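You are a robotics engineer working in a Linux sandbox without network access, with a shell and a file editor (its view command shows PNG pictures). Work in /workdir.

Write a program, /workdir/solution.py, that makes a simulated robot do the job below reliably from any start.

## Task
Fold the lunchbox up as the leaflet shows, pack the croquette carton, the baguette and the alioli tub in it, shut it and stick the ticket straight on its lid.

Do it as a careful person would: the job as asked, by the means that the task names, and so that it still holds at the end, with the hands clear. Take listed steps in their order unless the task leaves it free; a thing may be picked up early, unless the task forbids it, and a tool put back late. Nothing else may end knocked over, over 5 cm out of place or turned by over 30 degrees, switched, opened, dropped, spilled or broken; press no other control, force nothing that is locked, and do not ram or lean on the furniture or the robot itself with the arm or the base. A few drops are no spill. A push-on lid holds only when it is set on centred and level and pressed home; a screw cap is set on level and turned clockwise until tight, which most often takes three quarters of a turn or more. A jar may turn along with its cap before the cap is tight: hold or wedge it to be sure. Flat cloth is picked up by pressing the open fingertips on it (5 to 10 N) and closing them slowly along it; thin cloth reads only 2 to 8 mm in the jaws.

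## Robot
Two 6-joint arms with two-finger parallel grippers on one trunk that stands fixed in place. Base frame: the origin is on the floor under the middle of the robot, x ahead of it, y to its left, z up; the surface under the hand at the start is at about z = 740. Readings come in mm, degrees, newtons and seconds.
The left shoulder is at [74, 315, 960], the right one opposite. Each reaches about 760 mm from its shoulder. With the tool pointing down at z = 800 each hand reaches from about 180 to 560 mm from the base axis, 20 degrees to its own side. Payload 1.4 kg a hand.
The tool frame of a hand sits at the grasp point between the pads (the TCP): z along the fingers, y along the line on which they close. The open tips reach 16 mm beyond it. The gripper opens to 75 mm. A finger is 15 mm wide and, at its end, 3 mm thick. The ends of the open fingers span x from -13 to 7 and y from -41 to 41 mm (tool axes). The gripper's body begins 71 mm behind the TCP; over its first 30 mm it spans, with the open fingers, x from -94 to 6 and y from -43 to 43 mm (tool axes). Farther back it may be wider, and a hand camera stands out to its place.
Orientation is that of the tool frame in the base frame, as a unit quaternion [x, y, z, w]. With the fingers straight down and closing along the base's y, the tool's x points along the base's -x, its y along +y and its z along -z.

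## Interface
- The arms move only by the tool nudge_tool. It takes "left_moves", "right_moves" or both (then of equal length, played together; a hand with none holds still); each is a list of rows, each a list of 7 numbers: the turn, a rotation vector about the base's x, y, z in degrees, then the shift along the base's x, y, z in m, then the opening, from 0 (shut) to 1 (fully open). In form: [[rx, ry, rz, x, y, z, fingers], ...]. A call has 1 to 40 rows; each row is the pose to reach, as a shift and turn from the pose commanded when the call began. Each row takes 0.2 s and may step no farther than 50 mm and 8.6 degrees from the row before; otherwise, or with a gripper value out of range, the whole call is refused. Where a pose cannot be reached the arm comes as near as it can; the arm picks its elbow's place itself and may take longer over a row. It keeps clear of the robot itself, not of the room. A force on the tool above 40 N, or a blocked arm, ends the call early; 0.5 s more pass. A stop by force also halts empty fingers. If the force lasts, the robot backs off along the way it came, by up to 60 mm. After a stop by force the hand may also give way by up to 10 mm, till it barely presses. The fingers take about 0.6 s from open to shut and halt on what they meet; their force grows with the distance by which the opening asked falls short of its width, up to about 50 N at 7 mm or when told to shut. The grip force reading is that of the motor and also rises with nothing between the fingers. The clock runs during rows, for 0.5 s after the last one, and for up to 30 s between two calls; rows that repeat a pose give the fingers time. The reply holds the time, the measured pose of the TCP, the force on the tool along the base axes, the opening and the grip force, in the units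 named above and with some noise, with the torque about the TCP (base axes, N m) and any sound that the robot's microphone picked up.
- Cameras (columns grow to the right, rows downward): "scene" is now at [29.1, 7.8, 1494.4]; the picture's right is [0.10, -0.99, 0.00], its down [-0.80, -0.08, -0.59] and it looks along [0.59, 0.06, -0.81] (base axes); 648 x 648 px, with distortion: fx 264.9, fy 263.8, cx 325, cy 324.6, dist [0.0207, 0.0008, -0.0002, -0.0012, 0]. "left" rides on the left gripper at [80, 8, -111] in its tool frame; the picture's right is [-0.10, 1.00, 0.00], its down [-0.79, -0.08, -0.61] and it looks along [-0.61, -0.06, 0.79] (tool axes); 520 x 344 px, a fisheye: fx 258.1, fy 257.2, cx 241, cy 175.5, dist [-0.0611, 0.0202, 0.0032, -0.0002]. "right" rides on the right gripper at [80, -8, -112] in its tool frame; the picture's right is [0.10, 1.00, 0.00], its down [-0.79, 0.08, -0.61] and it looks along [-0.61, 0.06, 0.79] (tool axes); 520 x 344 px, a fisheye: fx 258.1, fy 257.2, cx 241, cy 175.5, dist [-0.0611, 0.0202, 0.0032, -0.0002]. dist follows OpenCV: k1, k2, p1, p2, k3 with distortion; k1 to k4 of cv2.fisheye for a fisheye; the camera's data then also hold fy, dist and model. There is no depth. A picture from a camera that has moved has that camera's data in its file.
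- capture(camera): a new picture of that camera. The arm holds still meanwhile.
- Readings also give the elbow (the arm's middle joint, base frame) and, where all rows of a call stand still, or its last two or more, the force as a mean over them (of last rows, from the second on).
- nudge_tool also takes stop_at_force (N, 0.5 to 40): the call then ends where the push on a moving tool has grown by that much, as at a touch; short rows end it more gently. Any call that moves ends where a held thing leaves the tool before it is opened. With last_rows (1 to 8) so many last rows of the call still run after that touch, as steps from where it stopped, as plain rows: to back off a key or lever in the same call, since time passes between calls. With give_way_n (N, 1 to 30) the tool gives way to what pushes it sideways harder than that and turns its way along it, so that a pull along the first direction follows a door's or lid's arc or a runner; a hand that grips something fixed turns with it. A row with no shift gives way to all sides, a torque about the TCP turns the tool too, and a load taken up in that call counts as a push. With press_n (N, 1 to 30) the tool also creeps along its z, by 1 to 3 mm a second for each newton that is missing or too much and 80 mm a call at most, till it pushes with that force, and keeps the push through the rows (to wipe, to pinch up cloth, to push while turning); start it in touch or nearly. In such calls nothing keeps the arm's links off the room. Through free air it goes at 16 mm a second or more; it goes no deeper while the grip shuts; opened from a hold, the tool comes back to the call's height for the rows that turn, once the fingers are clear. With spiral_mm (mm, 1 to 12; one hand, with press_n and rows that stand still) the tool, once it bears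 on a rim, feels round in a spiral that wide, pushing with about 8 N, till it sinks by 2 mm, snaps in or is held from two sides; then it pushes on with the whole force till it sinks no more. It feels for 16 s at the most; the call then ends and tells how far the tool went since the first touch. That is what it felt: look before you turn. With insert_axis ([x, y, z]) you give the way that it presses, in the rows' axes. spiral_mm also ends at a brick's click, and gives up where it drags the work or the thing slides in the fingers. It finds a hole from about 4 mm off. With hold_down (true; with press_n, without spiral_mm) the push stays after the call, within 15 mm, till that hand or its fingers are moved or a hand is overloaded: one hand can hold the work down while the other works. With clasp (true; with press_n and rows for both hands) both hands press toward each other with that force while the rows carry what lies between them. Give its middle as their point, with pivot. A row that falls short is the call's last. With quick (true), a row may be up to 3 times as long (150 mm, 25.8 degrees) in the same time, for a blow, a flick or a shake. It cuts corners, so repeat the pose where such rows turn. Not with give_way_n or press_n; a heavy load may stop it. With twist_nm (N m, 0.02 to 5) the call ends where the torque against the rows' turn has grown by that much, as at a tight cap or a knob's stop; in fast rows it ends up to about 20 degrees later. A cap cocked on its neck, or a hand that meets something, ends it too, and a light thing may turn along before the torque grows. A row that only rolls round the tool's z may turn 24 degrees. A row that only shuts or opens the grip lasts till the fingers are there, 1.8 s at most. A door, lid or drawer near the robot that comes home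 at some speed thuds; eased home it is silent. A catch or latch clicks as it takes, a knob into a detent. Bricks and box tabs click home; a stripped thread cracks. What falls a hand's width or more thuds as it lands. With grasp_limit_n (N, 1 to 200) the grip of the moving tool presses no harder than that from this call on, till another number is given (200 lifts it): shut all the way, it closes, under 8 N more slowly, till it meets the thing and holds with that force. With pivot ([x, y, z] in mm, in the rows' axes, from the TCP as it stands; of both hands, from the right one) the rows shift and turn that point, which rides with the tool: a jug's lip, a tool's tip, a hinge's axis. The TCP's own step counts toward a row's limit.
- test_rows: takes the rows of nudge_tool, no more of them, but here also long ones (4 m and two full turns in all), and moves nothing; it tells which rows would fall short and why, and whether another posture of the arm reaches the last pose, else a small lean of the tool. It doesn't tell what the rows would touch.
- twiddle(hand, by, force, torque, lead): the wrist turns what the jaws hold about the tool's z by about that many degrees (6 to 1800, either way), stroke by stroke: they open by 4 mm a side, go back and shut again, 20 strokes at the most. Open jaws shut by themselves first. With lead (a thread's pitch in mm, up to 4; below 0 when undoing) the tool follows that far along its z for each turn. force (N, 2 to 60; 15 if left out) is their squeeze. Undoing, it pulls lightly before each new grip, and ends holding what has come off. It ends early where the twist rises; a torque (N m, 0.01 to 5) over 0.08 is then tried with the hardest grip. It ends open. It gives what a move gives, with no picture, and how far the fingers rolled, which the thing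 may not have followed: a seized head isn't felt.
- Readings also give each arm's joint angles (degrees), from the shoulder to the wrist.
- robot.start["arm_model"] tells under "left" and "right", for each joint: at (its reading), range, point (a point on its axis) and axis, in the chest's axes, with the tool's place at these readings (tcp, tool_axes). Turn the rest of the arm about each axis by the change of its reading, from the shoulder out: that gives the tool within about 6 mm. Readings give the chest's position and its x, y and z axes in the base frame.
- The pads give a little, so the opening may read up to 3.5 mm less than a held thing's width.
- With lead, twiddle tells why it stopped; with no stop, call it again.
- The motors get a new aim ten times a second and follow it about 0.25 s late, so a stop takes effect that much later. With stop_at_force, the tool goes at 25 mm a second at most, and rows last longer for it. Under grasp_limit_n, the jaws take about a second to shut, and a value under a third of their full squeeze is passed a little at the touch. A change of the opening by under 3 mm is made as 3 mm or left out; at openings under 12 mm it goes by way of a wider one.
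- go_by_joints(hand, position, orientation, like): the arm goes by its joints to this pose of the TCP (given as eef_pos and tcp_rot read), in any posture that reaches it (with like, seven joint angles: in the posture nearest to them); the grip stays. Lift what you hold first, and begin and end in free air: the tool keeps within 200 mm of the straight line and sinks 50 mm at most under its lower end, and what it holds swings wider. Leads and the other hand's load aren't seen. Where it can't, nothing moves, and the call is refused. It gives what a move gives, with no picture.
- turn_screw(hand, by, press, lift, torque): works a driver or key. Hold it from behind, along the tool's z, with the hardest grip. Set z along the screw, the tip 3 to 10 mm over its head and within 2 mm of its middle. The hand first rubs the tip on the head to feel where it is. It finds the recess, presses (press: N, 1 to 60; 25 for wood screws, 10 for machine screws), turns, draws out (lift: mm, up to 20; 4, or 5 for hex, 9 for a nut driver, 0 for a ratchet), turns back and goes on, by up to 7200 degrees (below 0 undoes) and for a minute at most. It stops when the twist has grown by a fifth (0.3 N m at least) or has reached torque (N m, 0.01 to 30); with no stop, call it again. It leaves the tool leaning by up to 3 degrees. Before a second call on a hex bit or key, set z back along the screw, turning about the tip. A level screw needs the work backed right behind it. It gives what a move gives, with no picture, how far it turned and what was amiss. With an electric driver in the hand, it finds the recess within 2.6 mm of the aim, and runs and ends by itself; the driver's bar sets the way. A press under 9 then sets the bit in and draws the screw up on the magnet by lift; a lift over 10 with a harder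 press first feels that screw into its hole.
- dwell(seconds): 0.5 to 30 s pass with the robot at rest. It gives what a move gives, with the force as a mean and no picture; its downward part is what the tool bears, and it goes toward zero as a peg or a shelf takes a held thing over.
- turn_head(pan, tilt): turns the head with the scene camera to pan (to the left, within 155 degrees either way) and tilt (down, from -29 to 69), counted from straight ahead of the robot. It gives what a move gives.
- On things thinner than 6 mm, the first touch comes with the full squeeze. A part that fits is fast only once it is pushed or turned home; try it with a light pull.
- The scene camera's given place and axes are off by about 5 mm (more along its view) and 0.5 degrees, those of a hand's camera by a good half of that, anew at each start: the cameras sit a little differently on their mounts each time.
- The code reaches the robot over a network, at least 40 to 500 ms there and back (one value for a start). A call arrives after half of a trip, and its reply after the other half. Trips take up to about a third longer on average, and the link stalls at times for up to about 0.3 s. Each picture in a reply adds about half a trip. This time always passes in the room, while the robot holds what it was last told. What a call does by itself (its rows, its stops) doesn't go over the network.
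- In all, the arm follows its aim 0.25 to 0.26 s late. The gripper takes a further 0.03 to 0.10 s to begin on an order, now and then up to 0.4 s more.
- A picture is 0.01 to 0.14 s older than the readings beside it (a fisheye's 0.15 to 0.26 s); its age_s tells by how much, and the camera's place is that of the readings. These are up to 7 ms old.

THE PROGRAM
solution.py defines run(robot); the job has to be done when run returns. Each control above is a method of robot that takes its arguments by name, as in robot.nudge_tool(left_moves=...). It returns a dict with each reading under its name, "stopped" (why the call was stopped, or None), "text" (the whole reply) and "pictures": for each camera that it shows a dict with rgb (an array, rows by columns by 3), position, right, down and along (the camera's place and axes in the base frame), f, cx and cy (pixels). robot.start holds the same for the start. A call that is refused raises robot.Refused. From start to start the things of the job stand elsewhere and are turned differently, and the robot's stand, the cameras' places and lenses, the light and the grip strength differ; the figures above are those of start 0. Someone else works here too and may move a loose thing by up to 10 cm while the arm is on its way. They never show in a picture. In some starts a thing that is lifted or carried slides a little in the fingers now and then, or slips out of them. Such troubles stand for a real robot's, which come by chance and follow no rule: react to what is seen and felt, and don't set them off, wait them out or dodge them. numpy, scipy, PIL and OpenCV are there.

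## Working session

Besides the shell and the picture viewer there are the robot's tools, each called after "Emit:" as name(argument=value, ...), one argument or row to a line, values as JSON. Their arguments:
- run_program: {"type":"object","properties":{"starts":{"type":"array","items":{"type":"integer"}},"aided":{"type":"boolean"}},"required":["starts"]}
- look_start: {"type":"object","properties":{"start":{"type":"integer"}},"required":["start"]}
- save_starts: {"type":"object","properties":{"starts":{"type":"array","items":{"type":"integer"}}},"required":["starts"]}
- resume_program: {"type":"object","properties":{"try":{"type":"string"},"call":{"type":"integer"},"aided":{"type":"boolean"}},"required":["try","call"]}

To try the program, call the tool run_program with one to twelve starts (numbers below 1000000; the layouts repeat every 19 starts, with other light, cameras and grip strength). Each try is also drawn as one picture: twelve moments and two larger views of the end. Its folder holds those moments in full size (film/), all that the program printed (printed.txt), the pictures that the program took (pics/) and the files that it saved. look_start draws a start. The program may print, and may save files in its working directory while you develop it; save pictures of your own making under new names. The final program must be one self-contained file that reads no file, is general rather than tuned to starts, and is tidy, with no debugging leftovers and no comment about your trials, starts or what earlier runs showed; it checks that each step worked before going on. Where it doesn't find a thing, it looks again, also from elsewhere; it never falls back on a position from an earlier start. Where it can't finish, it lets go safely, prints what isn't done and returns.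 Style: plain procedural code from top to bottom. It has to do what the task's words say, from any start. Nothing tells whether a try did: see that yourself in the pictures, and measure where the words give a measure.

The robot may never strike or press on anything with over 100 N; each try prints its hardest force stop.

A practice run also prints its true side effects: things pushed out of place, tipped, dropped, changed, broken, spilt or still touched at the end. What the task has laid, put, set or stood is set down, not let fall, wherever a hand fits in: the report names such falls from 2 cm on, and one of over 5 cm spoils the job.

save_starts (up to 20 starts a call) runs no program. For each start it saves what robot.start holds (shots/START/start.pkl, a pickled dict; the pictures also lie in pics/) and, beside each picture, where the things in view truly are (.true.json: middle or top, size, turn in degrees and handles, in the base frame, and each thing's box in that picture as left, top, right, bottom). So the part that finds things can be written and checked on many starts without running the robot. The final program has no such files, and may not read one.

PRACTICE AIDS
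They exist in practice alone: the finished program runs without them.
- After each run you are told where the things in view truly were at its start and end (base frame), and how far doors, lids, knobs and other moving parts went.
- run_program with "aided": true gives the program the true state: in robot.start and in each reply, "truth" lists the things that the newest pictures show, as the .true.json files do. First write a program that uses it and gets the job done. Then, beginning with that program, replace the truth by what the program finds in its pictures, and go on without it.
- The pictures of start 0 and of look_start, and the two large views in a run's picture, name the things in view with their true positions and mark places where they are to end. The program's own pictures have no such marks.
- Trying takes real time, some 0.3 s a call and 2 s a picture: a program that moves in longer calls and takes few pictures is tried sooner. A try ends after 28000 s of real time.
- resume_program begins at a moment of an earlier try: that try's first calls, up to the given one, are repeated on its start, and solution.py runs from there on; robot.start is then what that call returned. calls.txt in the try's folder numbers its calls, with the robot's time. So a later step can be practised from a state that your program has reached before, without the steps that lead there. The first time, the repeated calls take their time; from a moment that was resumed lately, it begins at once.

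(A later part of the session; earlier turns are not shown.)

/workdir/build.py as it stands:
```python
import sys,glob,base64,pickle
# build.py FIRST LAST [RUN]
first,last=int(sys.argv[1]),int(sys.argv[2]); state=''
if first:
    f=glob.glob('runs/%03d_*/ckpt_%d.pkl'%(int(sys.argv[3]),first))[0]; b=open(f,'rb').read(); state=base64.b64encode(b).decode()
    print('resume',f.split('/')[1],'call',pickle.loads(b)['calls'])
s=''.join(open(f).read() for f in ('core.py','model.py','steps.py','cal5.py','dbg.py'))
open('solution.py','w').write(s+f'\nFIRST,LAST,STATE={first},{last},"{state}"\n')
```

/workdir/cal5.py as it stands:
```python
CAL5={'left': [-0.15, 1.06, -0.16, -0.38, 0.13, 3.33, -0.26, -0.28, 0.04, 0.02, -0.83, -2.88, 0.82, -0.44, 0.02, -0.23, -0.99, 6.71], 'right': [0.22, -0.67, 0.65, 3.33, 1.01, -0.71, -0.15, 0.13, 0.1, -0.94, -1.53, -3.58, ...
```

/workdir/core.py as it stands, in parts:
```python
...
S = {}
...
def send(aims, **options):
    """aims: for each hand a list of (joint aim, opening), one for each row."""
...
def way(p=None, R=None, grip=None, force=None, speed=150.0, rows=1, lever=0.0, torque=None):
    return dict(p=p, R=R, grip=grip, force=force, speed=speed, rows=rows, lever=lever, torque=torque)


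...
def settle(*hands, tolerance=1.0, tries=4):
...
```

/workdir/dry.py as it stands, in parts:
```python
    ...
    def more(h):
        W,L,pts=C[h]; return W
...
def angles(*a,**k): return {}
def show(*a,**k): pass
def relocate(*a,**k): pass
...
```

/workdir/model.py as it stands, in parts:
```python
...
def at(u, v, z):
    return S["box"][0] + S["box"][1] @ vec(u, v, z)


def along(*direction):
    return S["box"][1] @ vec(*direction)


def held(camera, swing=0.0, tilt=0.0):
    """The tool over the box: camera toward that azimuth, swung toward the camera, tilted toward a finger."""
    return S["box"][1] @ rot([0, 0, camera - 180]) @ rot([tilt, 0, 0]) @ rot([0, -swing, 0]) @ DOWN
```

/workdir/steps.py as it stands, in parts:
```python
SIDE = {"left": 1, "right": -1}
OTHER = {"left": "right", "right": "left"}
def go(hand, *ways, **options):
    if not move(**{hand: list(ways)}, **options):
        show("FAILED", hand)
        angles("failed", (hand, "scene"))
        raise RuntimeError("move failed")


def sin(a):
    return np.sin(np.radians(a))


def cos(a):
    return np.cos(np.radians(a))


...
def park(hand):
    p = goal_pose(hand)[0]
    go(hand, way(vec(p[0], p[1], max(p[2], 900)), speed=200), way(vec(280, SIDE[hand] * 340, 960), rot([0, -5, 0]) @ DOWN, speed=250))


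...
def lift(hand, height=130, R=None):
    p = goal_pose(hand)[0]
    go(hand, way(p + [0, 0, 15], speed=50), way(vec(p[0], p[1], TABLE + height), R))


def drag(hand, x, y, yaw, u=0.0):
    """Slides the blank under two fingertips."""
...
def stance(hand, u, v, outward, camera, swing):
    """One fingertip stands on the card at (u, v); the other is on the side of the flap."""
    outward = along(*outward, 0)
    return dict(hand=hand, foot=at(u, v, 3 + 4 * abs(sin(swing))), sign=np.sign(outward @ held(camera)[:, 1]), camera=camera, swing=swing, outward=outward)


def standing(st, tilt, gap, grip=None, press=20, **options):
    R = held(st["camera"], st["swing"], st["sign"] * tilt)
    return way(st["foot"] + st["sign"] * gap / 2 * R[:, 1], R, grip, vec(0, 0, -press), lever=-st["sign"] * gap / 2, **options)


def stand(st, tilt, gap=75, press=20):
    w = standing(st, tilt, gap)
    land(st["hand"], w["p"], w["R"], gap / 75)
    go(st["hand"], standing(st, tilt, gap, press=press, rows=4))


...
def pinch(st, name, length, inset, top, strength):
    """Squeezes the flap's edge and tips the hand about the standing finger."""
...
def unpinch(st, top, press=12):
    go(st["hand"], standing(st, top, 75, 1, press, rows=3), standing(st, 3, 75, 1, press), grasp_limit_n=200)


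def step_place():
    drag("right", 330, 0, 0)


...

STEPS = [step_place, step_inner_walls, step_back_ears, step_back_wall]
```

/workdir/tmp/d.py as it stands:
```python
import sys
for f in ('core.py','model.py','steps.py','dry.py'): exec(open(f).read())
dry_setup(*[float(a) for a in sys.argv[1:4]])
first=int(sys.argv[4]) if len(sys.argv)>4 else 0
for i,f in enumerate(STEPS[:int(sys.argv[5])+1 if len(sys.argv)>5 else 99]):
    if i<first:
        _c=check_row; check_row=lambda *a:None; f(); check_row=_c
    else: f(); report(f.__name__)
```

View /workdir/tmp/a.png

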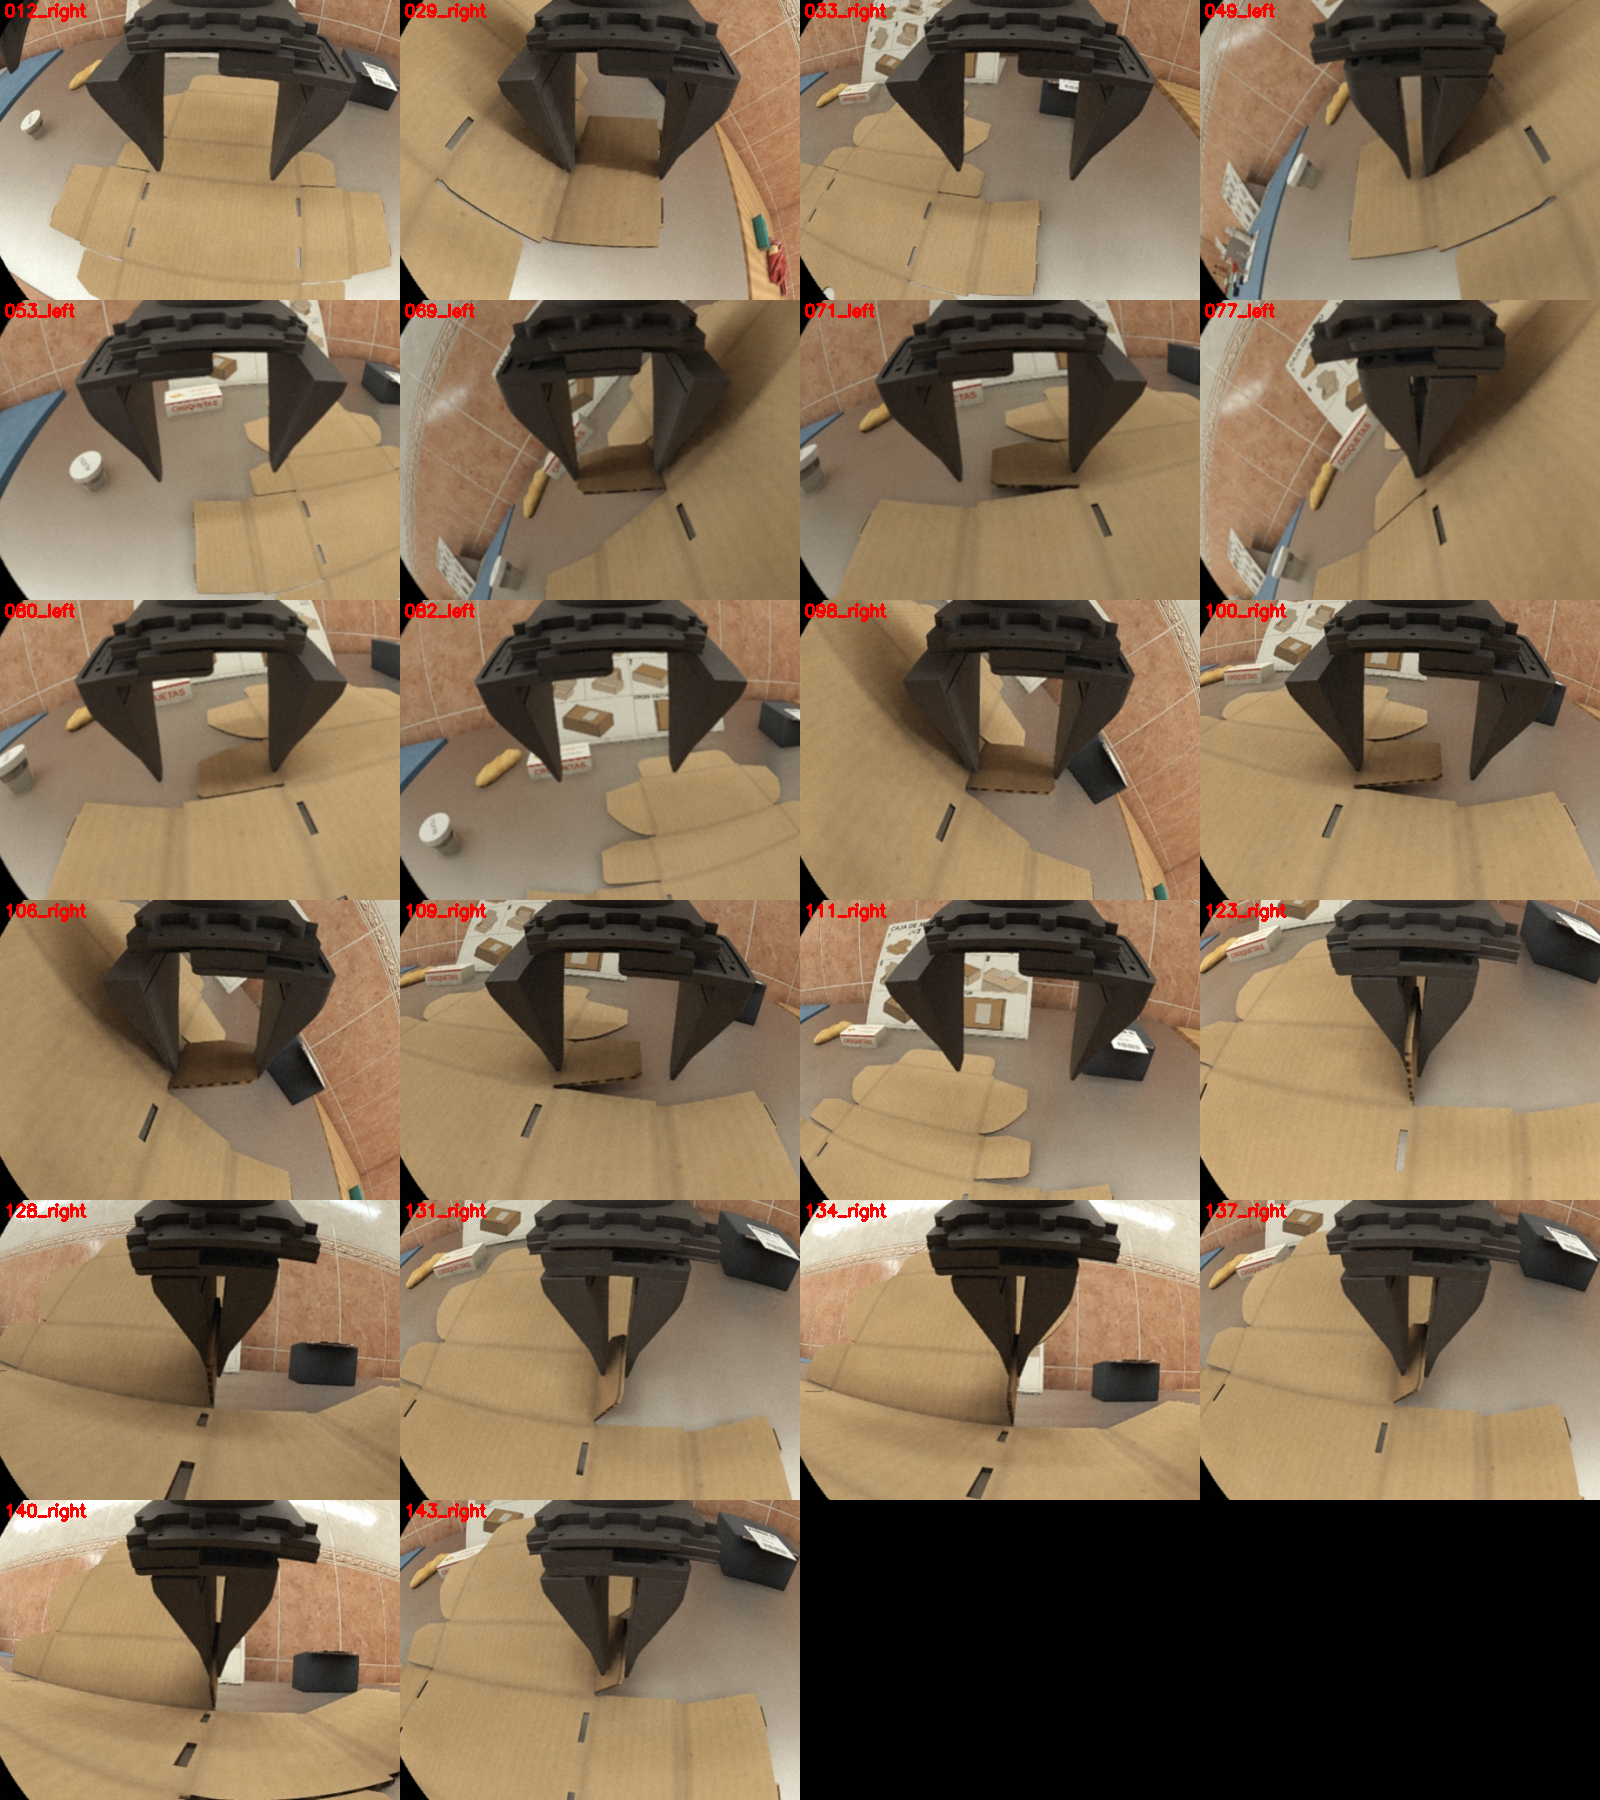

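```bash
cd /workdir
python3 - <<'E'
s=open('steps.py').read()
s=s.replace("STEPS = [step_place, step_inner_walls, step_back_ears, step_back_wall]",'''def clamp_test():
    for hand in ("left", "right"):
        s = SIDE[hand]
        park(OTHER[hand])
        st = stance(hand, 0, s * 163, (0, s), 180, 0)
        stand(st, 0, 75, 14)
        for g in (66, 60, 54, 48, 40, 30, 15, 0):
            go(hand, standing(st, 0, max(g, 3), g / 75, 14, rows=2), grasp_limit_n=50)
            show("g%d" % g, hand)
            print(S["last"][hand + "_grasp_force"])
            angles("g", (hand,))
        go(hand, standing(st, 0, 75, 1, 14, rows=4))
        lift(hand)
        relocate((hand,))


STEPS = [step_place, step_inner_walls, clamp_test]''')
open('steps.py','w').write(s)
E
python3 build.py 2 2 24
```

```text
resume 024_start5 call 43
```

Emit:
resume_program(
  try="024_start5",
  call=43,
  aided=true,
)

```text
start 5: the program crashed; ended at 79 s after 28 calls; force stops 1, the hardest at 78 N; side effects: menu box left inner is still touched; picture: runs/025_start5/film.png
truly, at the start (base frame, mm): lunchbox middle [352.0, 15.0, 741.0], turned -94.0 degrees; croquette carton middle [649.0, 225.0, 756.0], turned -86.0 degrees; lunchbox inside top [356.0, 14.0, 743.0], turned -94.0 degrees; baguette middle [661.0, 354.0, 755.0], turned 151.0 degrees; alioli tub middle [465.0, 390.0, 762.0], turned 42.0 degrees; ticket middle [598.0, -298.0, 815.0], turned -98.0 degrees; lunchbox left inner wall middle [365.0, 218.0, 741.0], turned to 0.0 degrees (shut 90.0, open 0.0); lunchbox right front ear middle [252.0, -107.0, 741.0], turned to -0.0 degrees (shut 90.0, open 0.0); lunchbox left wall top middle [363.0, 184.0, 741.0], turned to 0.0 degrees (shut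 90.0, open 0.0); lunchbox left outer wall middle [361.0, 149.0, 741.0], turned to 0.0 degrees (shut 90.0, open 0.0); lunchbox front wall middle [260.0, 21.0, 741.0], turned to 0.0 degrees (shut 90.0, open 0.0); lunchbox right outer wall middle [343.0, -120.0, 741.0], turned to 0.0 degrees (shut 90.0, open 0.0); lunchbox right wall top middle [341.0, -155.0, 741.0], turned to 0.0 degrees (shut 90.0, open 0.0); lunchbox left back ear middle [452.0, 136.0, 741.0], turned to 0.0 degrees (shut 90.0, open 0.0); lunchbox left front ear middle [269.0, 148.0, 741.0], turned to -0.0 degrees (shut 90.0, open 0.0); lunchbox right inner wall middle [339.0, -189.0, 741.0], turned to 0.0 degrees (shut 90.0, open 0.0)
truly, at the end (base frame, mm): lunchbox middle [340.0, -18.0, 742.0], turned -93.0 degrees; croquette carton middle [649.0, 225.0, 756.0], turned -86.0 degrees; lunchbox inside top [344.0, -18.0, 744.0], turned -93.0 degrees; baguette middle [661.0, 354.0, 755.0], turned 151.0 degrees; alioli tub middle [465.0, 390.0, 762.0], turned 42.0 degrees; ticket middle [598.0, -298.0, 815.0], turned -98.0 degrees; lunchbox left inner wall middle [351.0, 186.0, 744.0], turned to 8.2 degrees (shut 90.0, open 0.0); lunchbox left wall top middle [349.0, 152.0, 742.0], turned to -3.2 degrees (shut 90.0, open 0.0); lunchbox left outer wall middle [347.0, 117.0, 742.0], turned to -0.9 degrees (shut 90.0, open 0.0); lunchbox left front ear middle [255.0, 114.0, 743.0], turned to 0.0 degrees (shut 90.0, open 0.0); lunchbox left back ear middle [438.0, 104.0, 743.0], turned to 0.0 degrees (shut 90.0, open 0.0); lunchbox left lid wing middle [531.0, 87.0, 743.0], turned to 0.0 degrees (shut 90.0, open 0.0); lunchbox front wall middle [247.0, -13.0, 742.0], turned to 0.0 degrees (shut 90.0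, open 0.0); lunchbox back wall middle [433.0, -23.0, 742.0], turned to -0.1 degrees (shut 90.0, open 0.0); lunchbox right inner wall middle [329.0, -220.0, 752.0], turned to 20.1 degrees (shut 90.0, open 0.0); lunchbox right wall top middle [330.0, -187.0, 742.0], turned to -0.1 degrees (shut 90.0, open 0.0)
truly, parts that move: lunchbox left inner wall turns from 90 (shut) to 0 (open) degrees: 0 at the start, 0 to 38.4 on the way, 8.2 at the end; lunchbox right front ear turns from 90 (shut) to 0 (open) degrees: -0 at the start, -0 to -0 on the way, 0 at the end; lunchbox left wall top turns from 90 (shut) to 0 (open) degrees: 0 at the start, -3.2 to 13.7 on the way, -3.2 at the end; lunchbox left outer wall turns from 90 (shut) to 0 (open) degrees: 0 at the start, -1 to 0 on the way, -0.9 at the end; lunchbox front wall turns from 90 (shut) to 0 (open) degrees: 0 at the start, 0 to 0 on the way, 0 at the end; lunchbox right outer wall turns from 90 (shut) to 0 (open) degrees: 0 at the start, -0.1 to 0 on the way, 0 at the end; lunchbox right wall top turns from 90 (shut) to 0 (open) degrees: 0 at the start, -0.1 to 9.6 on the way, -0.1 at the end; lunchbox left back ear turns from 90 (shut) to 0 (open) degrees: 0 at the start, 0 to 0 on the way, 0 at the end
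===== 2 clamp_test call 43
  ## at #44 [337.3   5.   -2.7]  LI=14 RI=20
g66 t=69 l tip [ -4.5 198.3   4.3] err [-4.5  2.3  1.3] rot 1.4 F [-3.  4. 20.] M [-68. -14.   2.] gap 68.1
11.5
  ## g #54 [337.3   6.   -2.7]  LI=14 RI=20
g60 t=70 l tip [ -4.3 199.4   4.3] err [-4.3  6.4  1.3] rot 1.3 F [ 3.  2. 23.] M [-70.   3.  -2.] gap 61.8
9.4
  ## g #56 [337.5   4.   -2.7]  LI=15 RI=20
g54 t=72 l tip [ -4.  199.9   4.8] err [-4.   9.9  1.8] rot 1.6 F [ 0.  4. 23.] M [-77. -10.   2.] gap 57.0
16.4
  ## g #58 [337.7   3.   -2.9]  LI=17 RI=20
g48 t=73 l tip [ -3.3 200.4   7.2] err [-3.3 13.4  4.2] rot 2.0 F [ 1.  5. 25.] M [-86.  -1.   7.] gap 50.1
11.3
  ## g #60 [338.6   0.2  -2.7]  LI=20 LT=-1 RI=20
g40 t=75 l tip [ -2.4 200.2  10.2] err [-2.4 17.2  7.2] rot 3.5 F [-4.  7. 22.] M [-75. -24.   8.] gap 44.4
26.4
  ## g #62 [339.3  -1.   -2.7]  LI=23 RI=20
g30 t=76 l tip [ -1.6 199.2  14.5] err [-1.6 21.2 11.5] rot 4.2 F [-4.  8. 25.] M [-84. -38.  13.] gap 36.6
33.1
  ## g #64 [339.5  -3.   -2.7]  LI=28 RI=20
g15 t=77 l tip [ -1.9 198.9  22.7] err [-1.9 28.4 19.7] rot 5.4 F [-1. 10. 28.] M [-90. -29.  10.] gap 26.1
52.4
  ## g #66 [339.5  -3.   -2.7]  LI=37 RI=20
g0 t=78 l tip [ -1.8 198.5  23.3] err [-1.8 34.  20.3] rot 6.5 F [-1. 11. 29.] M [-83.  12.  18.] gap 26.1
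52.9
  ## g #68 [339.5  -3.   -2.7]  LI=38 RI=20
   >> 79.1 stopped in row 2 (left hand): the force on the tool passed its limit at 78 N (the readings are from after the stop); the commanded pose is now the measured one
FAILED t=79 l tip [  1.5 194.    9.9] err [0. 0. 0.] rot 0.0 F [ 1. -0.  1.] M [ 3.  1. -2.] gap 51.9
  ## failed #71 [339.6 -17.8  -3.1]  LI=8 LO=-1 LT=-3 RI=20
Traceback (most recent call last):
  File "solution.py", line 529, in run
    STEPS[i]()
    ~~~~~~~~^^
  File "solution.py", line 471, in clamp_test
    go(hand, standing(st, 0, 75, 1, 14, rows=4))
    ~~^^^^^^^^^^^^^^^^^^^^^^^^^^^^^^^^^^^^^^^^^^
  File "solution.py", line 295, in go
    raise RuntimeError("move failed")
RuntimeError: move failed
```

```bash
cd /workdir
python3 - <<'E'
s=open('steps.py').read()
a=s.index("def clamp_test"); 
s=s[:a]+'''def relax(hand):
    S[hand].update(goal=S[hand]["q"].copy(), force=np.zeros(6))
    send({hand: [(S[hand]["q"].copy(), S[hand]["grip"])] * 2})


def clamp_test():
    for hand in ("right",):
        s = SIDE[hand]
        park(OTHER[hand])
        st = stance(hand, 0, s * 163, (0, s), 180, 0)
        stand(st, 0, 75, 16)
        for g in (62, 54, 46, 38, 28, 15, 0):
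            go(hand, standing(st, 0, max(g, 3), g / 75, 16, rows=2), grasp_limit_n=25)
            show("g%d" % g, hand)
            print(S["last"][hand + "_grasp_force"])
            angles("g", (hand,))
        relax(hand)
        go(hand, way(grip=1, rows=4))
        lift(hand)
        relocate((hand,))


STEPS = [step_place, step_inner_walls, clamp_test]
'''
open('steps.py','w').write(s)
E
python3 build.py 2 2 24
```

```text
resume 024_start5 call 43
```

Emit:
resume_program(
  try="024_start5",
  call=43,
  aided=true,
)

```text
start 5: the program ran to its end; ended at 83 s after 28 calls; force stops 0; side effects: none; picture: runs/026_start5/film.png
truly, at the start (base frame, mm): lunchbox middle [352.0, 15.0, 741.0], turned -94.0 degrees; croquette carton middle [649.0, 225.0, 756.0], turned -86.0 degrees; lunchbox inside top [356.0, 14.0, 743.0], turned -94.0 degrees; baguette middle [661.0, 354.0, 755.0], turned 151.0 degrees; alioli tub middle [465.0, 390.0, 762.0], turned 42.0 degrees; ticket middle [598.0, -298.0, 815.0], turned -98.0 degrees; lunchbox left inner wall middle [365.0, 218.0, 741.0], turned to 0.0 degrees (shut 90.0, open 0.0); lunchbox right front ear middle [252.0, -107.0, 741.0], turned to -0.0 degrees (shut 90.0, open 0.0); lunchbox left wall top middle [363.0, 184.0, 741.0], turned to 0.0 degrees (shut 90.0, open 0.0); lunchbox left outer wall middle [361.0, 149.0, 741.0], turned to 0.0 degrees (shut 90.0, open 0.0); lunchbox front wall middle [260.0, 21.0, 741.0], turned to 0.0 degrees (shut 90.0, open 0.0); lunchbox right outer wall middle [343.0, -120.0, 741.0], turned to 0.0 degrees (shut 90.0, open 0.0); lunchbox right wall top middle [341.0, -155.0, 741.0], turned to 0.0 degrees (shut 90.0, open 0.0); lunchbox left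 back ear middle [452.0, 136.0, 741.0], turned to 0.0 degrees (shut 90.0, open 0.0); lunchbox left front ear middle [269.0, 148.0, 741.0], turned to -0.0 degrees (shut 90.0, open 0.0); lunchbox right inner wall middle [339.0, -189.0, 741.0], turned to 0.0 degrees (shut 90.0, open 0.0)
truly, at the end (base frame, mm): lunchbox middle [337.0, 7.0, 742.0], turned -92.0 degrees; croquette carton middle [649.0, 225.0, 756.0], turned -86.0 degrees; lunchbox inside top [341.0, 7.0, 743.0], turned -92.0 degrees; baguette middle [661.0, 354.0, 755.0], turned 151.0 degrees; alioli tub middle [465.0, 390.0, 762.0], turned 42.0 degrees; ticket middle [598.0, -298.0, 815.0], turned -98.0 degrees; lunchbox right inner wall middle [329.0, -194.0, 753.0], turned to 21.0 degrees (shut 90.0, open 0.0); lunchbox right wall top middle [330.0, -162.0, 742.0], turned to 1.1 degrees (shut 90.0, open 0.0); lunchbox right outer wall middle [332.0, -127.0, 742.0], turned to -0.0 degrees (shut 90.0, open 0.0); lunchbox right front ear middle [240.0, -116.0, 742.0], turned to 0.0 degrees (shut 90.0, open 0.0); lunchbox right back ear middle [424.0, -124.0, 742.0], turned to 0.0 degrees (shut 90.0, open 0.0); lunchbox right lid wing middle [518.0, -116.0, 742.0], turned to 0.0 degrees (shut 90.0, open 0.0); lunchbox front wall middle [245.0, 11.0, 742.0], turned to 0.0 degrees (shut 90.0, open 0.0); lunchbox back wall middle [431.0, 3.0, 742.0], turned to -0.0 degrees (shut 90.0, open 0.0); lunchbox left inner wall middle [346.0, 210.0, 749.0], turned to 14.0 degrees (shut 90.0, open 0.0); lunchbox left wall top middle [345.0, 177.0, 742.0], turned to 0.2 degrees (shut 90.0, open 0.0)
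truly, parts that move: lunchbox left inner wall turns from 90 (shut) to 0 (open) degrees: 0 at the start, 0 to 14 on the way, 14 at the end; lunchbox right front ear turns from 90 (shut) to 0 (open) degrees: -0 at the start, -0 to -0 on the way, 0 at the end; lunchbox left wall top turns from 90 (shut) to 0 (open) degrees: 0 at the start, 0 to 0.2 on the way, 0.2 at the end; lunchbox left outer wall turns from 90 (shut) to 0 (open) degrees: 0 at the start, 0 to 0 on the way, -0 at the end; lunchbox front wall turns from 90 (shut) to 0 (open) degrees: 0 at the start, 0 to 0 on the way, 0 at the end; lunchbox right outer wall turns from 90 (shut) to 0 (open) degrees: 0 at the start, 0 to 0 on the way, -0 at the end; lunchbox right wall top turns from 90 (shut) to 0 (open) degrees: 0 at the start, -0.6 to 1.1 on the way, 1.1 at the end; lunchbox left back ear turns from 90 (shut) to 0 (open) degrees: 0 at the start, 0 to 0 on the way, 0 at the end
===== 2 clamp_test call 43
  ## at #44 [337.3   5.   -2.7]  LI=14 RI=20
g62 t=71 r tip [  -5.6 -199.5    3.2] err [-5.5 -5.5  0.2] rot 2.0 F [-3. -4. 20.] M [ 58.  -9. -12.] gap 63.3
9.3
  ## g #54 [337.3   4.   -2.9]  LI=14 RI=22
g54 t=72 r tip [  -5.1 -200.5    3.9] err [ -5.1 -10.5   0.9] rot 2.9 F [-4. -4. 21.] M [ 49. -28. -13.] gap 55.5
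9.8
  ## g #56 [337.4   5.3  -2.5]  LI=14 RI=24
g46 t=74 r tip [  -5.4 -201.1    5.5] err [ -5.4 -15.1   2.5] rot 4.0 F [-3. -5. 22.] M [ 56. -36. -22.] gap 52.8
21.0
  ## g #58 [337.4   5.3  -2.5]  LI=14 RI=26 RT=-1
g38 t=74 r tip [  -5.3 -200.7    6.2] err [ -5.3 -18.7   3.2] rot 4.5 F [-2. -6. 22.] M [ 50. -24. -23.] gap 51.9
20.6
  ## g #60 [337.4   5.3  -2.5]  LI=14 RI=27 RT=-1
g28 t=76 r tip [  -5.6 -200.2    6.9] err [ -5.6 -23.2   3.9] rot 5.3 F [-2. -8. 24.] M [ 51. -29. -22.] gap 51.0
21.7
  ## g #62 [337.4   5.3  -2.5]  LI=14 RI=28 RT=-1
g15 t=77 r tip [  -5.7 -199.3    8. ] err [ -5.7 -28.8   5. ] rot 6.6 F [-1. -8. 22.] M [ 48. -14. -26.] gap 50.7
21.5
  ## g #64 [336.7   5.5  -2.1]  LI=14 RI=30
g0 t=78 r tip [  -5.3 -198.8    8.4] err [ -5.3 -34.3   5.4] rot 7.5 F [-3. -9. 22.] M [ 45. -62. -23.] gap 50.7
21.5
  ## g #66 [336.7   5.5  -2.1]  LI=14 RI=31
  ## at #70 [337.3   7.3  -2.3]  LI=14 RI=21 RT=1
  ## at #71 [337.3   7.3  -2.3]  LI=14 RI=21 RT=1
```

```bash
cd /workdir
head -20 runs/024_start5/printed.txt; cat tmp/steps_old1.py | head -120
```

```text
===== 0 step_place call 0
  ## at #1 [352.1  15.   -3.9]  
dragged t=10 r tip [-21.3 -20.1   2.3] err [ 1.5 -2.2 -0.7] rot 1.1 F [ 2.  2. 14.] M [-47.   2.  -3.] gap 74.7
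  ## at #10 [337.2   2.4  -2.2]  
===== 1 step_inner_walls call 10
  ## at #11 [337.2   2.4  -2.2]  
shut t=24 r tip [  -7.1 -203.     1.3] err [-7.1 -3.4 -1.4] rot 1.5 F [ 1. -0. 23.] M [51. 13. -2.] gap 66.3
top t=30 r tip [  -5.4 -190.5   25.1] err [-0.3 -0.2 -1.9] rot 0.7 F [-2. -3. 21.] M [24. 16. -3.] gap 58.5
  ## top #24 [336.7   2.3  -2.1]  RI=48 RT=1
  ## at #27 [337.    2.8  -2.2]  RI=20
shut t=47 l tip [ -9.1 201.7   3.1] err [-9.1  2.1  0.4] rot 1.9 F [-0.  1. 25.] M [-74.  11.  13.] gap 67.8
top t=54 l tip [ -6.4 172.5   5.8] err [  0.1 -16.9 -21.7] rot 4.7 F [-1. -3. 16.] M [31. 24.  9.] gap 2.7
  ## top #40 [337.4   4.7  -2.6]  LI=14 RI=20
  ## at #43 [337.3   5.   -2.7]  LI=14 RI=20
===== 2 step_back_ears call 43
  ## at #44 [337.3   5.   -2.7]  LI=14 RI=20
shut t=69 l tip [ 75.2 128.3  -0.8] err [-11.8   5.   -4.4] rot 2.4 F [-2.  2. 26.] M [-90.   1.   7.] gap 62.4
top t=74 l tip [ 79.8 115.9  24.6] err [ 1.2  1.8 -3.1] rot 0.6 F [-0.  4. 12.] M [-11.   3.   1.] gap 52.8
  ## top #56 [337.3   5.   -2.7]  LBE=52 LI=14
  ## rest #58 [337.3   5.   -2.7]  LBE=11 LI=14


SIDE = {"left": 1, "right": -1}
OTHER = {"left": "right", "right": "left"}


def go(hand, *ways, **options):
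    if not move(**{hand: list(ways)}, **options):
        show("FAILED", hand)
        angles("failed", (hand, "scene"))
        raise RuntimeError("move failed")


def park_way(hand):
    return way(vec(300, SIDE[hand] * 330, 960), rot([0, 0, 0]) @ rot([0, -10, 0]) @ DOWN, speed=220)


def pinch_up(hand, inner, outward, reach, camera, top, swing=0.0):
    """Presses one finger on the card and one beside the flap, squeezes the flap's edge and tips the hand."""
    outward = along(*outward, 0)
    sign = np.sign(outward @ held(camera)[:, 1])

    def pose(tilt, gap):
        R = held(camera, swing, sign * tilt)
        return at(*inner, 3 + 4 * np.sin(np.radians(swing))) + sign * gap / 2 * R[:, 1], R

    p, R = pose(-1.5, 75)
    go(hand, way(p + [0, 0, 110], R, 1, speed=220), way(p + [0, 0, 12], speed=100))
    settle(hand)
    go(hand, way(p, speed=15), way(force=[0, 0, -20], rows=4))
    show("down", hand)
    go(hand, way(pose(-1.5, reach)[0], grip=0, force=[0, 0, -20], rows=6), grasp_limit_n=12)
    show("shut", hand)
    gap = reach if S.get("dry") else S["last"][hand + "_finger_gap"] + 2
    if S.get("dry"):
        S[hand]["grip"] = gap / 75
    for tilts, squeeze in (([-0.5, 0.5, 1.5, 2.5, 3.5, 5, 7, 9, 12], 12), ([15, 18, 21], 9), ([24, 27, 30], 7), ([33, 36, 39], 5), ([42, 45, 48], 4)):
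        if tilts[-1] <= top:
            go(hand, *[way(*pose(t, gap - 3 * (max(t, 0) / 50) ** 2), force=vec(0, 0, -22) - 3 * outward, lever=-sign * gap / 2 * (1 - t / 60)) for t in tilts], grasp_limit_n=squeeze)
            show("tilted", hand)
            angles("tilted %.1f" % S["last"][hand + "_grasp_force"], (hand,))
    p, R = pose(top, 75)
    go(hand, way(p, R, grip=1, force=[0, 0, -8], lever=-sign * 37, rows=4), way(p + [0, 0, 25], rows=2),
       way(p + [0, 0, 110], pose(10, 75)[1]), grasp_limit_n=200)
    angles("free", (hand,))


def anchor(hand, u, v, R, press=20):
    p = at(u, v, 3)
    go(hand, way(p + [0, 0, 130], R, 0, speed=220), way(p + [0, 0, 12], speed=100))
    settle(hand, tolerance=2, tries=2)
    go(hand, way(p, speed=15), way(force=[0, 0, -press], rows=3))
    show("anchor", hand)


def lift(hand, height=150):
    p = goal_pose(hand)[0]
    go(hand, way(p + [0, 0, 15], speed=50), way(vec(p[0], p[1], TABLE + height)))


def behind_back(angle, distance, v, offset=7.0):
    S["folds"]["back"] = angle
    a = np.radians(angle)
    return at(61.5 + distance * np.cos(a) + offset * np.sin(a), v, 1.5 + distance * np.sin(a) - offset * np.cos(a))


def raise_back():
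    anchor("right", -38, -45, held(270, 0, -25))
    rest = S["folds"]["back"]
    if rest < 10:
        return
    under = behind_back(rest, 130, 0, 25)
    go("left", way(under + along(-20, 165, 80), held(180, 20, -45), 0, speed=220), way(under + along(0, 165, 8)), way(under + along(0, 125, 0), speed=80))
    angles("under", ("left",))
    go("left", *[way(behind_back(a, d, v), held(180, max(0, 70 - a) * 0.45, -48), speed=80) for a, d, v in ((rest + 8, 130, 118), (45, 130, 116), (60, 125, 114), (75, 115, 110), (86, 100, 105), (88, 75, 95), (90, 54, 88))])
    angles("90", ("left",))
    for top in (100, 110, 120, 130):
        go("left", *[way(behind_back(a, 54, 88), speed=60) for a in np.linspace(top - 30, top, 4)], way(rows=2))
        angles("over", ("left",))
        go("left", way(behind_back(top - 20, 54, 88), speed=60), way(behind_back(top - 45, 54, 88), speed=60))
        if angles("rest", ("left",)).get("back", 0) > 86:
            break
    S["folds"]["back"] = 90
    p = goal_pose("left")[0]
    go("left", way(p + along(10, 90, 50)), way(p + along(-10, 150, 120), held(180, 15, -25)))


def step_front_pinch():
    pinch_up("right", (-54, -45), (-1, 0), 70, 270, 39)
    S["folds"]["front"] = 14


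def step_side_pinches():
    for hand in ("right", "left"):
        s = SIDE[hand]
        go(OTHER[hand], park_way(OTHER[hand]))
        pinch_up(hand, (0, s * 165), (0, s), 69, 180, 48)
        S["folds"][hand + " inner"] = 22


def step_back_pinch():
    go("left", park_way("left"))
    pinch_up("right", (52, -115), (1, 0), 70, 270, 48)
    S["folds"]["back"] = 20


STEPS = [step_front_pinch, step_side_pinches, step_back_pinch, raise_back]


def finger(p, R, direction, gap=75.0):
    """Where the tool has to be for the finger on that side to be at p."""
    return p - np.sign(R[:, 1] @ direction) * gap / 2 * R[:, 1]


def before_front(angle, distance, offset=1.5):
    S["folds"]["front"] = angle
    a = np.radians(angle)
    return at(-61.5 - distance * np.cos(a) - offset * np.sin(a), -75, 1.5 + distance * np.sin(a) - offset * np.cos(a))
```

```bash
cd /workdir && python3 - <<'E'
s=open('steps.py').read()
a=s.index("def step_place")
s=s[:a]+'''def relax(hand):
    S[hand].update(goal=S[hand]["q"].copy(), force=np.zeros(6))
    send({hand: [(S[hand]["q"].copy(), S[hand]["grip"])] * 2})


def clamp(st, length, rest, inset=3, press=12):
    """Closes the upright jaws on a flap that stands at 45 degrees or more."""
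    gap = inset + length * cos(rest)
    go(st["hand"], *[standing(st, 1, g, g / 75, press) for g in np.arange(gap, 12, -12)], standing(st, 1, 3, 0, press, rows=4), grasp_limit_n=50)


def anchor(hand, u, v, swing=10, gap=50, press=18):
    p, R = at(u, v, 3 + 4 * sin(swing)), held(180, swing)
    go(hand, way(p + [0, 0, 130], R, gap / 75, speed=250), way(p + [0, 0, 12], speed=120), way(p, speed=20), way(force=[0, 0, -press], rows=3), grasp_limit_n=200)


def sweep(hand, u, path, swing, lean=12):
    """The shut fingers take a flap by its edge and push it up and inward; path holds (v, z, push)."""
    s = SIDE[hand]
    R = held(180, swing, -s * lean)
    first = at(u, s * path[0][0], path[0][1])
    go(hand, way(first + [0, 0, 110], R, 0, speed=250), way(first + [0, 0, 10], speed=120))
    settle(hand)
    go(hand, way(first, speed=25))
    for v, z, push in path[1:]:
        go(hand, way(at(u, s * v, z), force=along(0, -s * push, 0), speed=45))
        show("sweep", hand)
        angles("sweep", (hand,))


def step_place():
    drag("right", 325, 0, 0)


def step_inner_walls():
    for hand in ("right", "left"):
        s = SIDE[hand]
        park(OTHER[hand])
        st = stance(hand, 0, s * 165, (0, s), 180, 4)
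        stand(st, -1.5)
        pinch(st, hand + " inner", 61.2, 8, 44, 1.0)
        unpinch(st, 44)
        lift(hand)
        relocate((hand,))


def fold_ear(hand, end, swing, top):
    s, name = SIDE[hand], hand + (" back ear" if end > 0 else " front ear")
    park(OTHER[hand])
    st = stance(hand, end * 87, s * 91, (0, s), 180, swing)
    stand(st, -1.5)
    pinch(st, name, 56.7, 8, top, 0.6)
    unpinch(st, top)
    lift(hand)
    relocate((hand,))
    rest = S["folds"][name] if not S.get("dry") else 12
    S["folds"][name] = rest
    anchor(OTHER[hand], end * 80, -s * 45, swing=10 if end > 0 else 0)
    high = 56.7 * sin(rest) - 2
    edge = 99.8 + 56.7 * cos(rest)
    sweep(hand, end * 88, [(edge + 14, 4, 0), (edge, 4, 4), (99.8 + 56.7 * cos(35), 56.7 * sin(35) - high + 2, 5), (99.8 + 56.7 * cos(55), 56.7 * sin(55) - high, 5), (97, 36, 5)], 10 if end > 0 else 0)
    S["folds"][name] = 55
    go(hand, way(at(end * 88, s * 135, 45), speed=80), way(at(end * 88, s * 140, 130)))
    lift(OTHER[hand])
    relocate((hand,))


def step_back_ears():
    for hand in ("left", "right"):
        fold_ear(hand, 1, 22, 48)


def on_ear(end, s, angle, a, b):
    return at(end * (61.5 + a * cos(angle) - b * sin(angle)), s * 99.8, 1.5 + a * sin(angle) + b * cos(angle))


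def step_back_wall():
    hand, s = "right", -1
    anchor("left", -10, 55, 25)
    st = stance(hand, 86, s * 95, (0, s), 180, 0)
    stand(st, 1, 60, 10)
    clamp(st, 56.7, S["folds"]["right back ear"], 5, 10)
    show("clamped", hand)
    angles("clamped", (hand,))
    S["folds"]["right back ear"] = 90

    def turned(angle, pitch, grip=None, moment=0.0, share=0.0, **options):
        S["folds"]["back"] = angle
        tangent = along(-24 * sin(angle) - 38 * cos(angle), 0, 24 * cos(angle) - 38 * sin(angle)) / 45
        return way(on_ear(1, s, angle, 24, 30), held(180, pitch), grip, share * moment / 0.045 * tangent, torque=along(0, -moment * (1 - share), 0), **options)

    go(hand, way(grip=12 / 75, rows=4), turned(0, 0, speed=40))
    go(hand, way(grip=0, rows=5))
    go(hand, *[turned(a, a, moment=0.006 * a, share=0.4, speed=60) for a in np.linspace(0, 55, 11)[1:]])
    show("mid", hand)
    angles("mid", (hand,))
    for stretch in ((62, 69, 76), (83, 90, 94)):
        go(hand, *[turned(a, 55, moment=0.006 * a, share=1, speed=40) for a in stretch], way(rows=1, force=S[hand]["force"][:3]) if 0 else turned(stretch[-1], 55, moment=0.006 * stretch[-1], share=1), grasp_limit_n=14)
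        show("top", hand)
        angles("top", (hand,))
    lift("left")
    relocate(("left",))


STEPS = [step_place, step_inner_walls, step_back_ears, step_back_wall]
'''
s=s.replace('way(rows=1, force=S[hand]["force"][:3]) if 0 else ','')
open('steps.py','w').write(s)
E
python3 tmp/d.py 335 2 -2 && python3 build.py 2 3 24
```

```text
== step_place t=11 r:[43 25 75 44 90 44]..[44 50 87 69 90 45]
== step_inner_walls t=56 l:[-9 -6 88 24 89 -9]..[ 38  52 121  73 127  43] r:[-9 -6 87 23 89 -9]..[ 40  52 125  71 125  48]
     left left outer 4 finger [ -0. 190.  27.]
     left left inner 7 finger [ -0. 201.   9.]
     right right outer 4 finger [  -0. -190.   27.]
     right right inner 7 finger [  -0. -201.    9.]
== step_back_ears t=140 r:[-9 -6 60 11 81 -9]..[ 44  67 115  74 139  46] l:[-9 -6 63 11 80 -9]..[ 44  66 113  71 140  40]
     left back 1 finger [ 87. 113.  29.]
     left left back ear 4 finger [ 88. 155.   4.]
     right back 1 finger [  87. -113.   29.]
     right right back ear 4 finger [  88. -155.    4.]
== step_back_wall t=168 l:[38 12 88  8 99 35]..[ 46  29 125  50 107  41] r:[ 20  22  75 -36  85  23]..[ 49  53 148  65 130  35]
     left PLATE 1 cam [-10.  55.  47.]
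     left lid 3 rail [-10.  55.  75.]
     left tuck 0 rail [-10.  55. 130.]
     left left wing 4 rail [-10.  55.  47.]
     right right back ear 0 finger [  86. -114.    3.]
resume 024_start5 call 43
```

```bash
cd /workdir && python3 - <<'E'
s=open('steps.py').read()
s=s.replace('''def anchor(hand, u, v, swing=10, gap=50, press=18):
    p, R = at(u, v, 3 + 4 * sin(swing)), held(180, swing)''','''def anchor(hand, u, v, swing=10, gap=50, press=18, camera=180):
    p, R = at(u, v, 3 + 4 * sin(swing)), held(camera, swing)''')
s=s.replace('anchor("left", -10, 55, 25)','anchor("left", -28, 80, 0, 40, camera=270)')
open('steps.py','w').write(s)
E
python3 tmp/d.py 335 2 -2 3 && python3 build.py 2 3 24
```

```text
MISS left 17 [310.  83. 873.] [ 34.  11. 114.  55.  90. 116.]
== step_back_wall t=170 l:[33 11 75 26 90 39]..[ 35  38 125  60  96 116] r:[ 20  22  75 -36  85  23]..[ 49  53 148  65 130  35]
     left left back ear 3 finger [-28.  80.   3.]
     right right back ear 0 finger [  86. -114.    3.]
resume 024_start5 call 43
```

Emit:
resume_program(
  try="024_start5",
  call=43,
  aided=true,
)

```text
start 5: the program crashed; ended at 170 s after 85 calls; force stops 0; side effects: menu box is still touched; menu box right back ear is still touched; picture: runs/027_start5/film.png
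truly, at the start (base frame, mm): lunchbox middle [352.0, 15.0, 741.0], turned -94.0 degrees; croquette carton middle [649.0, 225.0, 756.0], turned -86.0 degrees; lunchbox inside top [356.0, 14.0, 743.0], turned -94.0 degrees; baguette middle [661.0, 354.0, 755.0], turned 151.0 degrees; alioli tub middle [465.0, 390.0, 762.0], turned 42.0 degrees; ticket middle [598.0, -298.0, 815.0], turned -98.0 degrees; lunchbox left inner wall middle [365.0, 218.0, 741.0], turned to 0.0 degrees (shut 90.0, open 0.0); lunchbox right front ear middle [252.0, -107.0, 741.0], turned to -0.0 degrees (shut 90.0, open 0.0); lunchbox left wall top middle [363.0, 184.0, 741.0], turned to 0.0 degrees (shut 90.0, open 0.0); lunchbox left outer wall middle [361.0, 149.0, 741.0], turned to 0.0 degrees (shut 90.0, open 0.0); lunchbox front wall middle [260.0, 21.0, 741.0], turned to 0.0 degrees (shut 90.0, open 0.0); lunchbox right outer wall middle [343.0, -120.0, 741.0], turned to 0.0 degrees (shut 90.0, open 0.0); lunchbox right wall top middle [341.0, -155.0, 741.0], turned to 0.0 degrees (shut 90.0, open 0.0); lunchbox left back ear middle [452.0, 136.0, 741.0], turned to 0.0 degrees (shut 90.0, open 0.0); lunchbox left front ear middle [269.0, 148.0, 741.0], turned to -0.0 degrees (shut 90.0, open 0.0); lunchbox right inner wall middle [339.0, -189.0, 741.0], turned to 0.0 degrees (shut 90.0, open 0.0)
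truly, at the end (base frame, mm): lunchbox middle [331.0, 3.0, 741.0], turned -96.0 degrees; croquette carton middle [649.0, 225.0, 756.0], turned -86.0 degrees; lunchbox inside top [335.0, 3.0, 743.0], turned -96.0 degrees; baguette middle [661.0, 354.0, 755.0], turned 151.0 degrees; alioli tub middle [465.0, 390.0, 762.0], turned 42.0 degrees; ticket middle [598.0, -298.0, 815.0], turned -98.0 degrees; lunchbox right back ear middle [375.0, -103.0, 782.0], turned to 87.8 degrees (shut 90.0, open 0.0); lunchbox left outer wall middle [345.0, 138.0, 742.0], turned to 0.0 degrees (shut 90.0, open 0.0); lunchbox right outer wall middle [316.0, -131.0, 742.0], turned to 0.0 degrees (shut 90.0, open 0.0); lunchbox left front ear middle [253.0, 140.0, 742.0], turned to 0.0 degrees (shut 90.0, open 0.0); lunchbox right wall top middle [313.0, -165.0, 742.0], turned to -0.1 degrees (shut 90.0, open 0.0); lunchbox left wall top middle [349.0, 172.0, 742.0], turned to 0.2 degrees (shut 90.0, open 0.0); lunchbox left back ear middle [401.0, 109.0, 780.0], turned to 62.0 degrees (shut 90.0, open 0.0); lunchbox front wall middle [238.0, 13.0, 742.0], turned to 0.0 degrees (shut 90.0, open 0.0); lunchbox back wall middle [409.0, -5.0, 768.0], turned to 55.7 degrees (shut 90.0, open 0.0); lunchbox right lid wing middle [449.0, -125.0, 844.0], turned to 0.0 degrees (shut 90.0, open 0.0)
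truly, parts that move: lunchbox left inner wall turns from 90 (shut) to 0 (open) degrees: 0 at the start, 0 to 14 on the way, 14 at the end; lunchbox right front ear turns from 90 (shut) to 0 (open) degrees: -0 at the start, -0 to -0 on the way, 0 at the end; lunchbox left wall top turns from 90 (shut) to 0 (open) degrees: 0 at the start, 0 to 0.2 on the way, 0.2 at the end; lunchbox left outer wall turns from 90 (shut) to 0 (open) degrees: 0 at the start, 0 to 0.1 on the way, 0 at the end; lunchbox front wall turns from 90 (shut) to 0 (open) degrees: 0 at the start, 0 to 0 on the way, 0 at the end; lunchbox right outer wall turns from 90 (shut) to 0 (open) degrees: 0 at the start, 0 to 0.1 on the way, 0 at the end; lunchbox right wall top turns from 90 (shut) to 0 (open) degrees: 0 at the start, -0.1 to 0 on the way, -0.1 at the end; lunchbox left back ear turns from 90 (shut) to 0 (open) degrees: 0 at the start, 0 to 124.9 on the way, 62 at the end
 0.6 F [-4. -7.  2.] M [-2. -0.  8.] gap 0.0
  ## sweep #101 [336.1   5.3  -2.8]  LBE=62 RBE=7 RI=20
sweep t=137 r tip [  88.6 -144.3   31.8] err [0.6 1.9 3.2] rot 0.6 F [-0. -5.  0.] M [-13. -10.   3.] gap 0.0
  ## sweep #103 [336.1   5.5  -2.9]  LBE=62 RBE=36 RI=20
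sweep t=138 r tip [  89.9 -117.9   48.9] err [ 1.9 14.4  8.3] rot 2.6 F [ 0. -1.  0.] M [-15.   3.   3.] gap 0.0
  ## sweep #105 [336.1   5.5  -2.9]  LBE=62 RBE=73 RI=20
sweep t=140 r tip [ 91.2 -73.5  41.8] err [ 3.2 23.5  5.8] rot 4.9 F [-3. -3.  2.] M [-1. -0.  5.] gap 0.0
  ## sweep #107 [336.1   5.5  -2.9]  LBE=62 RBE=125
  ## at #110 [336.1   5.5  -2.9]  LBE=62 RBE=62 RI=20
===== 3 step_back_wall call 110
  ## at #111 [336.1   5.5  -2.9]  LBE=62 RBE=62 RI=20
MISS left 3 [312.  87. 747.] [ 33.  27. 126.  26.  89. 116.]
MISS left 3 [312.  87. 743.] [ 33.  28. 127.  25.  89. 116.]
MISS left 3 [312.  87. 743.] [ 33.  28. 127.  25.  89. 116.]
MISS left 3 [312.  87. 743.] [ 33.  28. 127.  25.  89. 116.]
MISS left 3 [312.  87. 743.] [ 33.  28. 127.  25.  89. 116.]
clamped t=160 r tip [ 85.  -98.2   2.7] err [-1.  -1.7 -0.4] rot 0.6 F [-4. -3. 11.] M [ 10. -20.   3.] gap 2.1
  ## clamped #121 [336.2   5.2  -2.8]  LI=14 RBE=91
mid t=168 r tip [  45.6 -102.6   33.5] err [-5.1 -2.8 -4.9] rot 1.6 F [ 1. -0.  5.] M [ 26.  23. -17.] gap 2.1
  ## mid #125 [332.4   3.8  -5.2]  back=54 LBE=62 RBE=88
   >> 169.8 right hand out of reach, approached as far as the arm can: row 4 (row 4: the arm would meet the robot's body; short by 7.0 mm and 1.0 degrees)
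FAILED t=170 r tip [  37.1 -102.    29.5] err [0. 0. 0.] rot 0.0 F [ 6. -2.  9.] M [ 12. -10.  -1.] gap 2.7
  ## failed #128 [330.8   3.4  -6.1]  back=56 LBE=62 RBE=88
Traceback (most recent call last):
  File "solution.py", line 546, in run
    STEPS[i]()
    ~~~~~~~~^^
  File "solution.py", line 486, in step_back_wall
    go(hand, *[turned(a, 55, moment=0.006 * a, share=1, speed=40) for a in stretch], turned(stretch[-1], 55, moment=0.006 * stretch[-1], share=1), grasp_limit_n=14)
    ~~^^^^^^^^^^^^^^^^^^^^^^^^^^^^^^^^^^^^^^^^^^^^^^^^^^^^^^^^^^^^^^^^^^^^^^^^^^^^^^^^^^^^^^^^^^^^^^^^^^^^^^^^^^^^^^^^^^^^^^^^^^^^^^^^^^^^^^^^^^^^^^^^^^^^^^^^^^^^^^
  File "solution.py", line 295, in go
    raise RuntimeError("move failed")
RuntimeError: move failed
```

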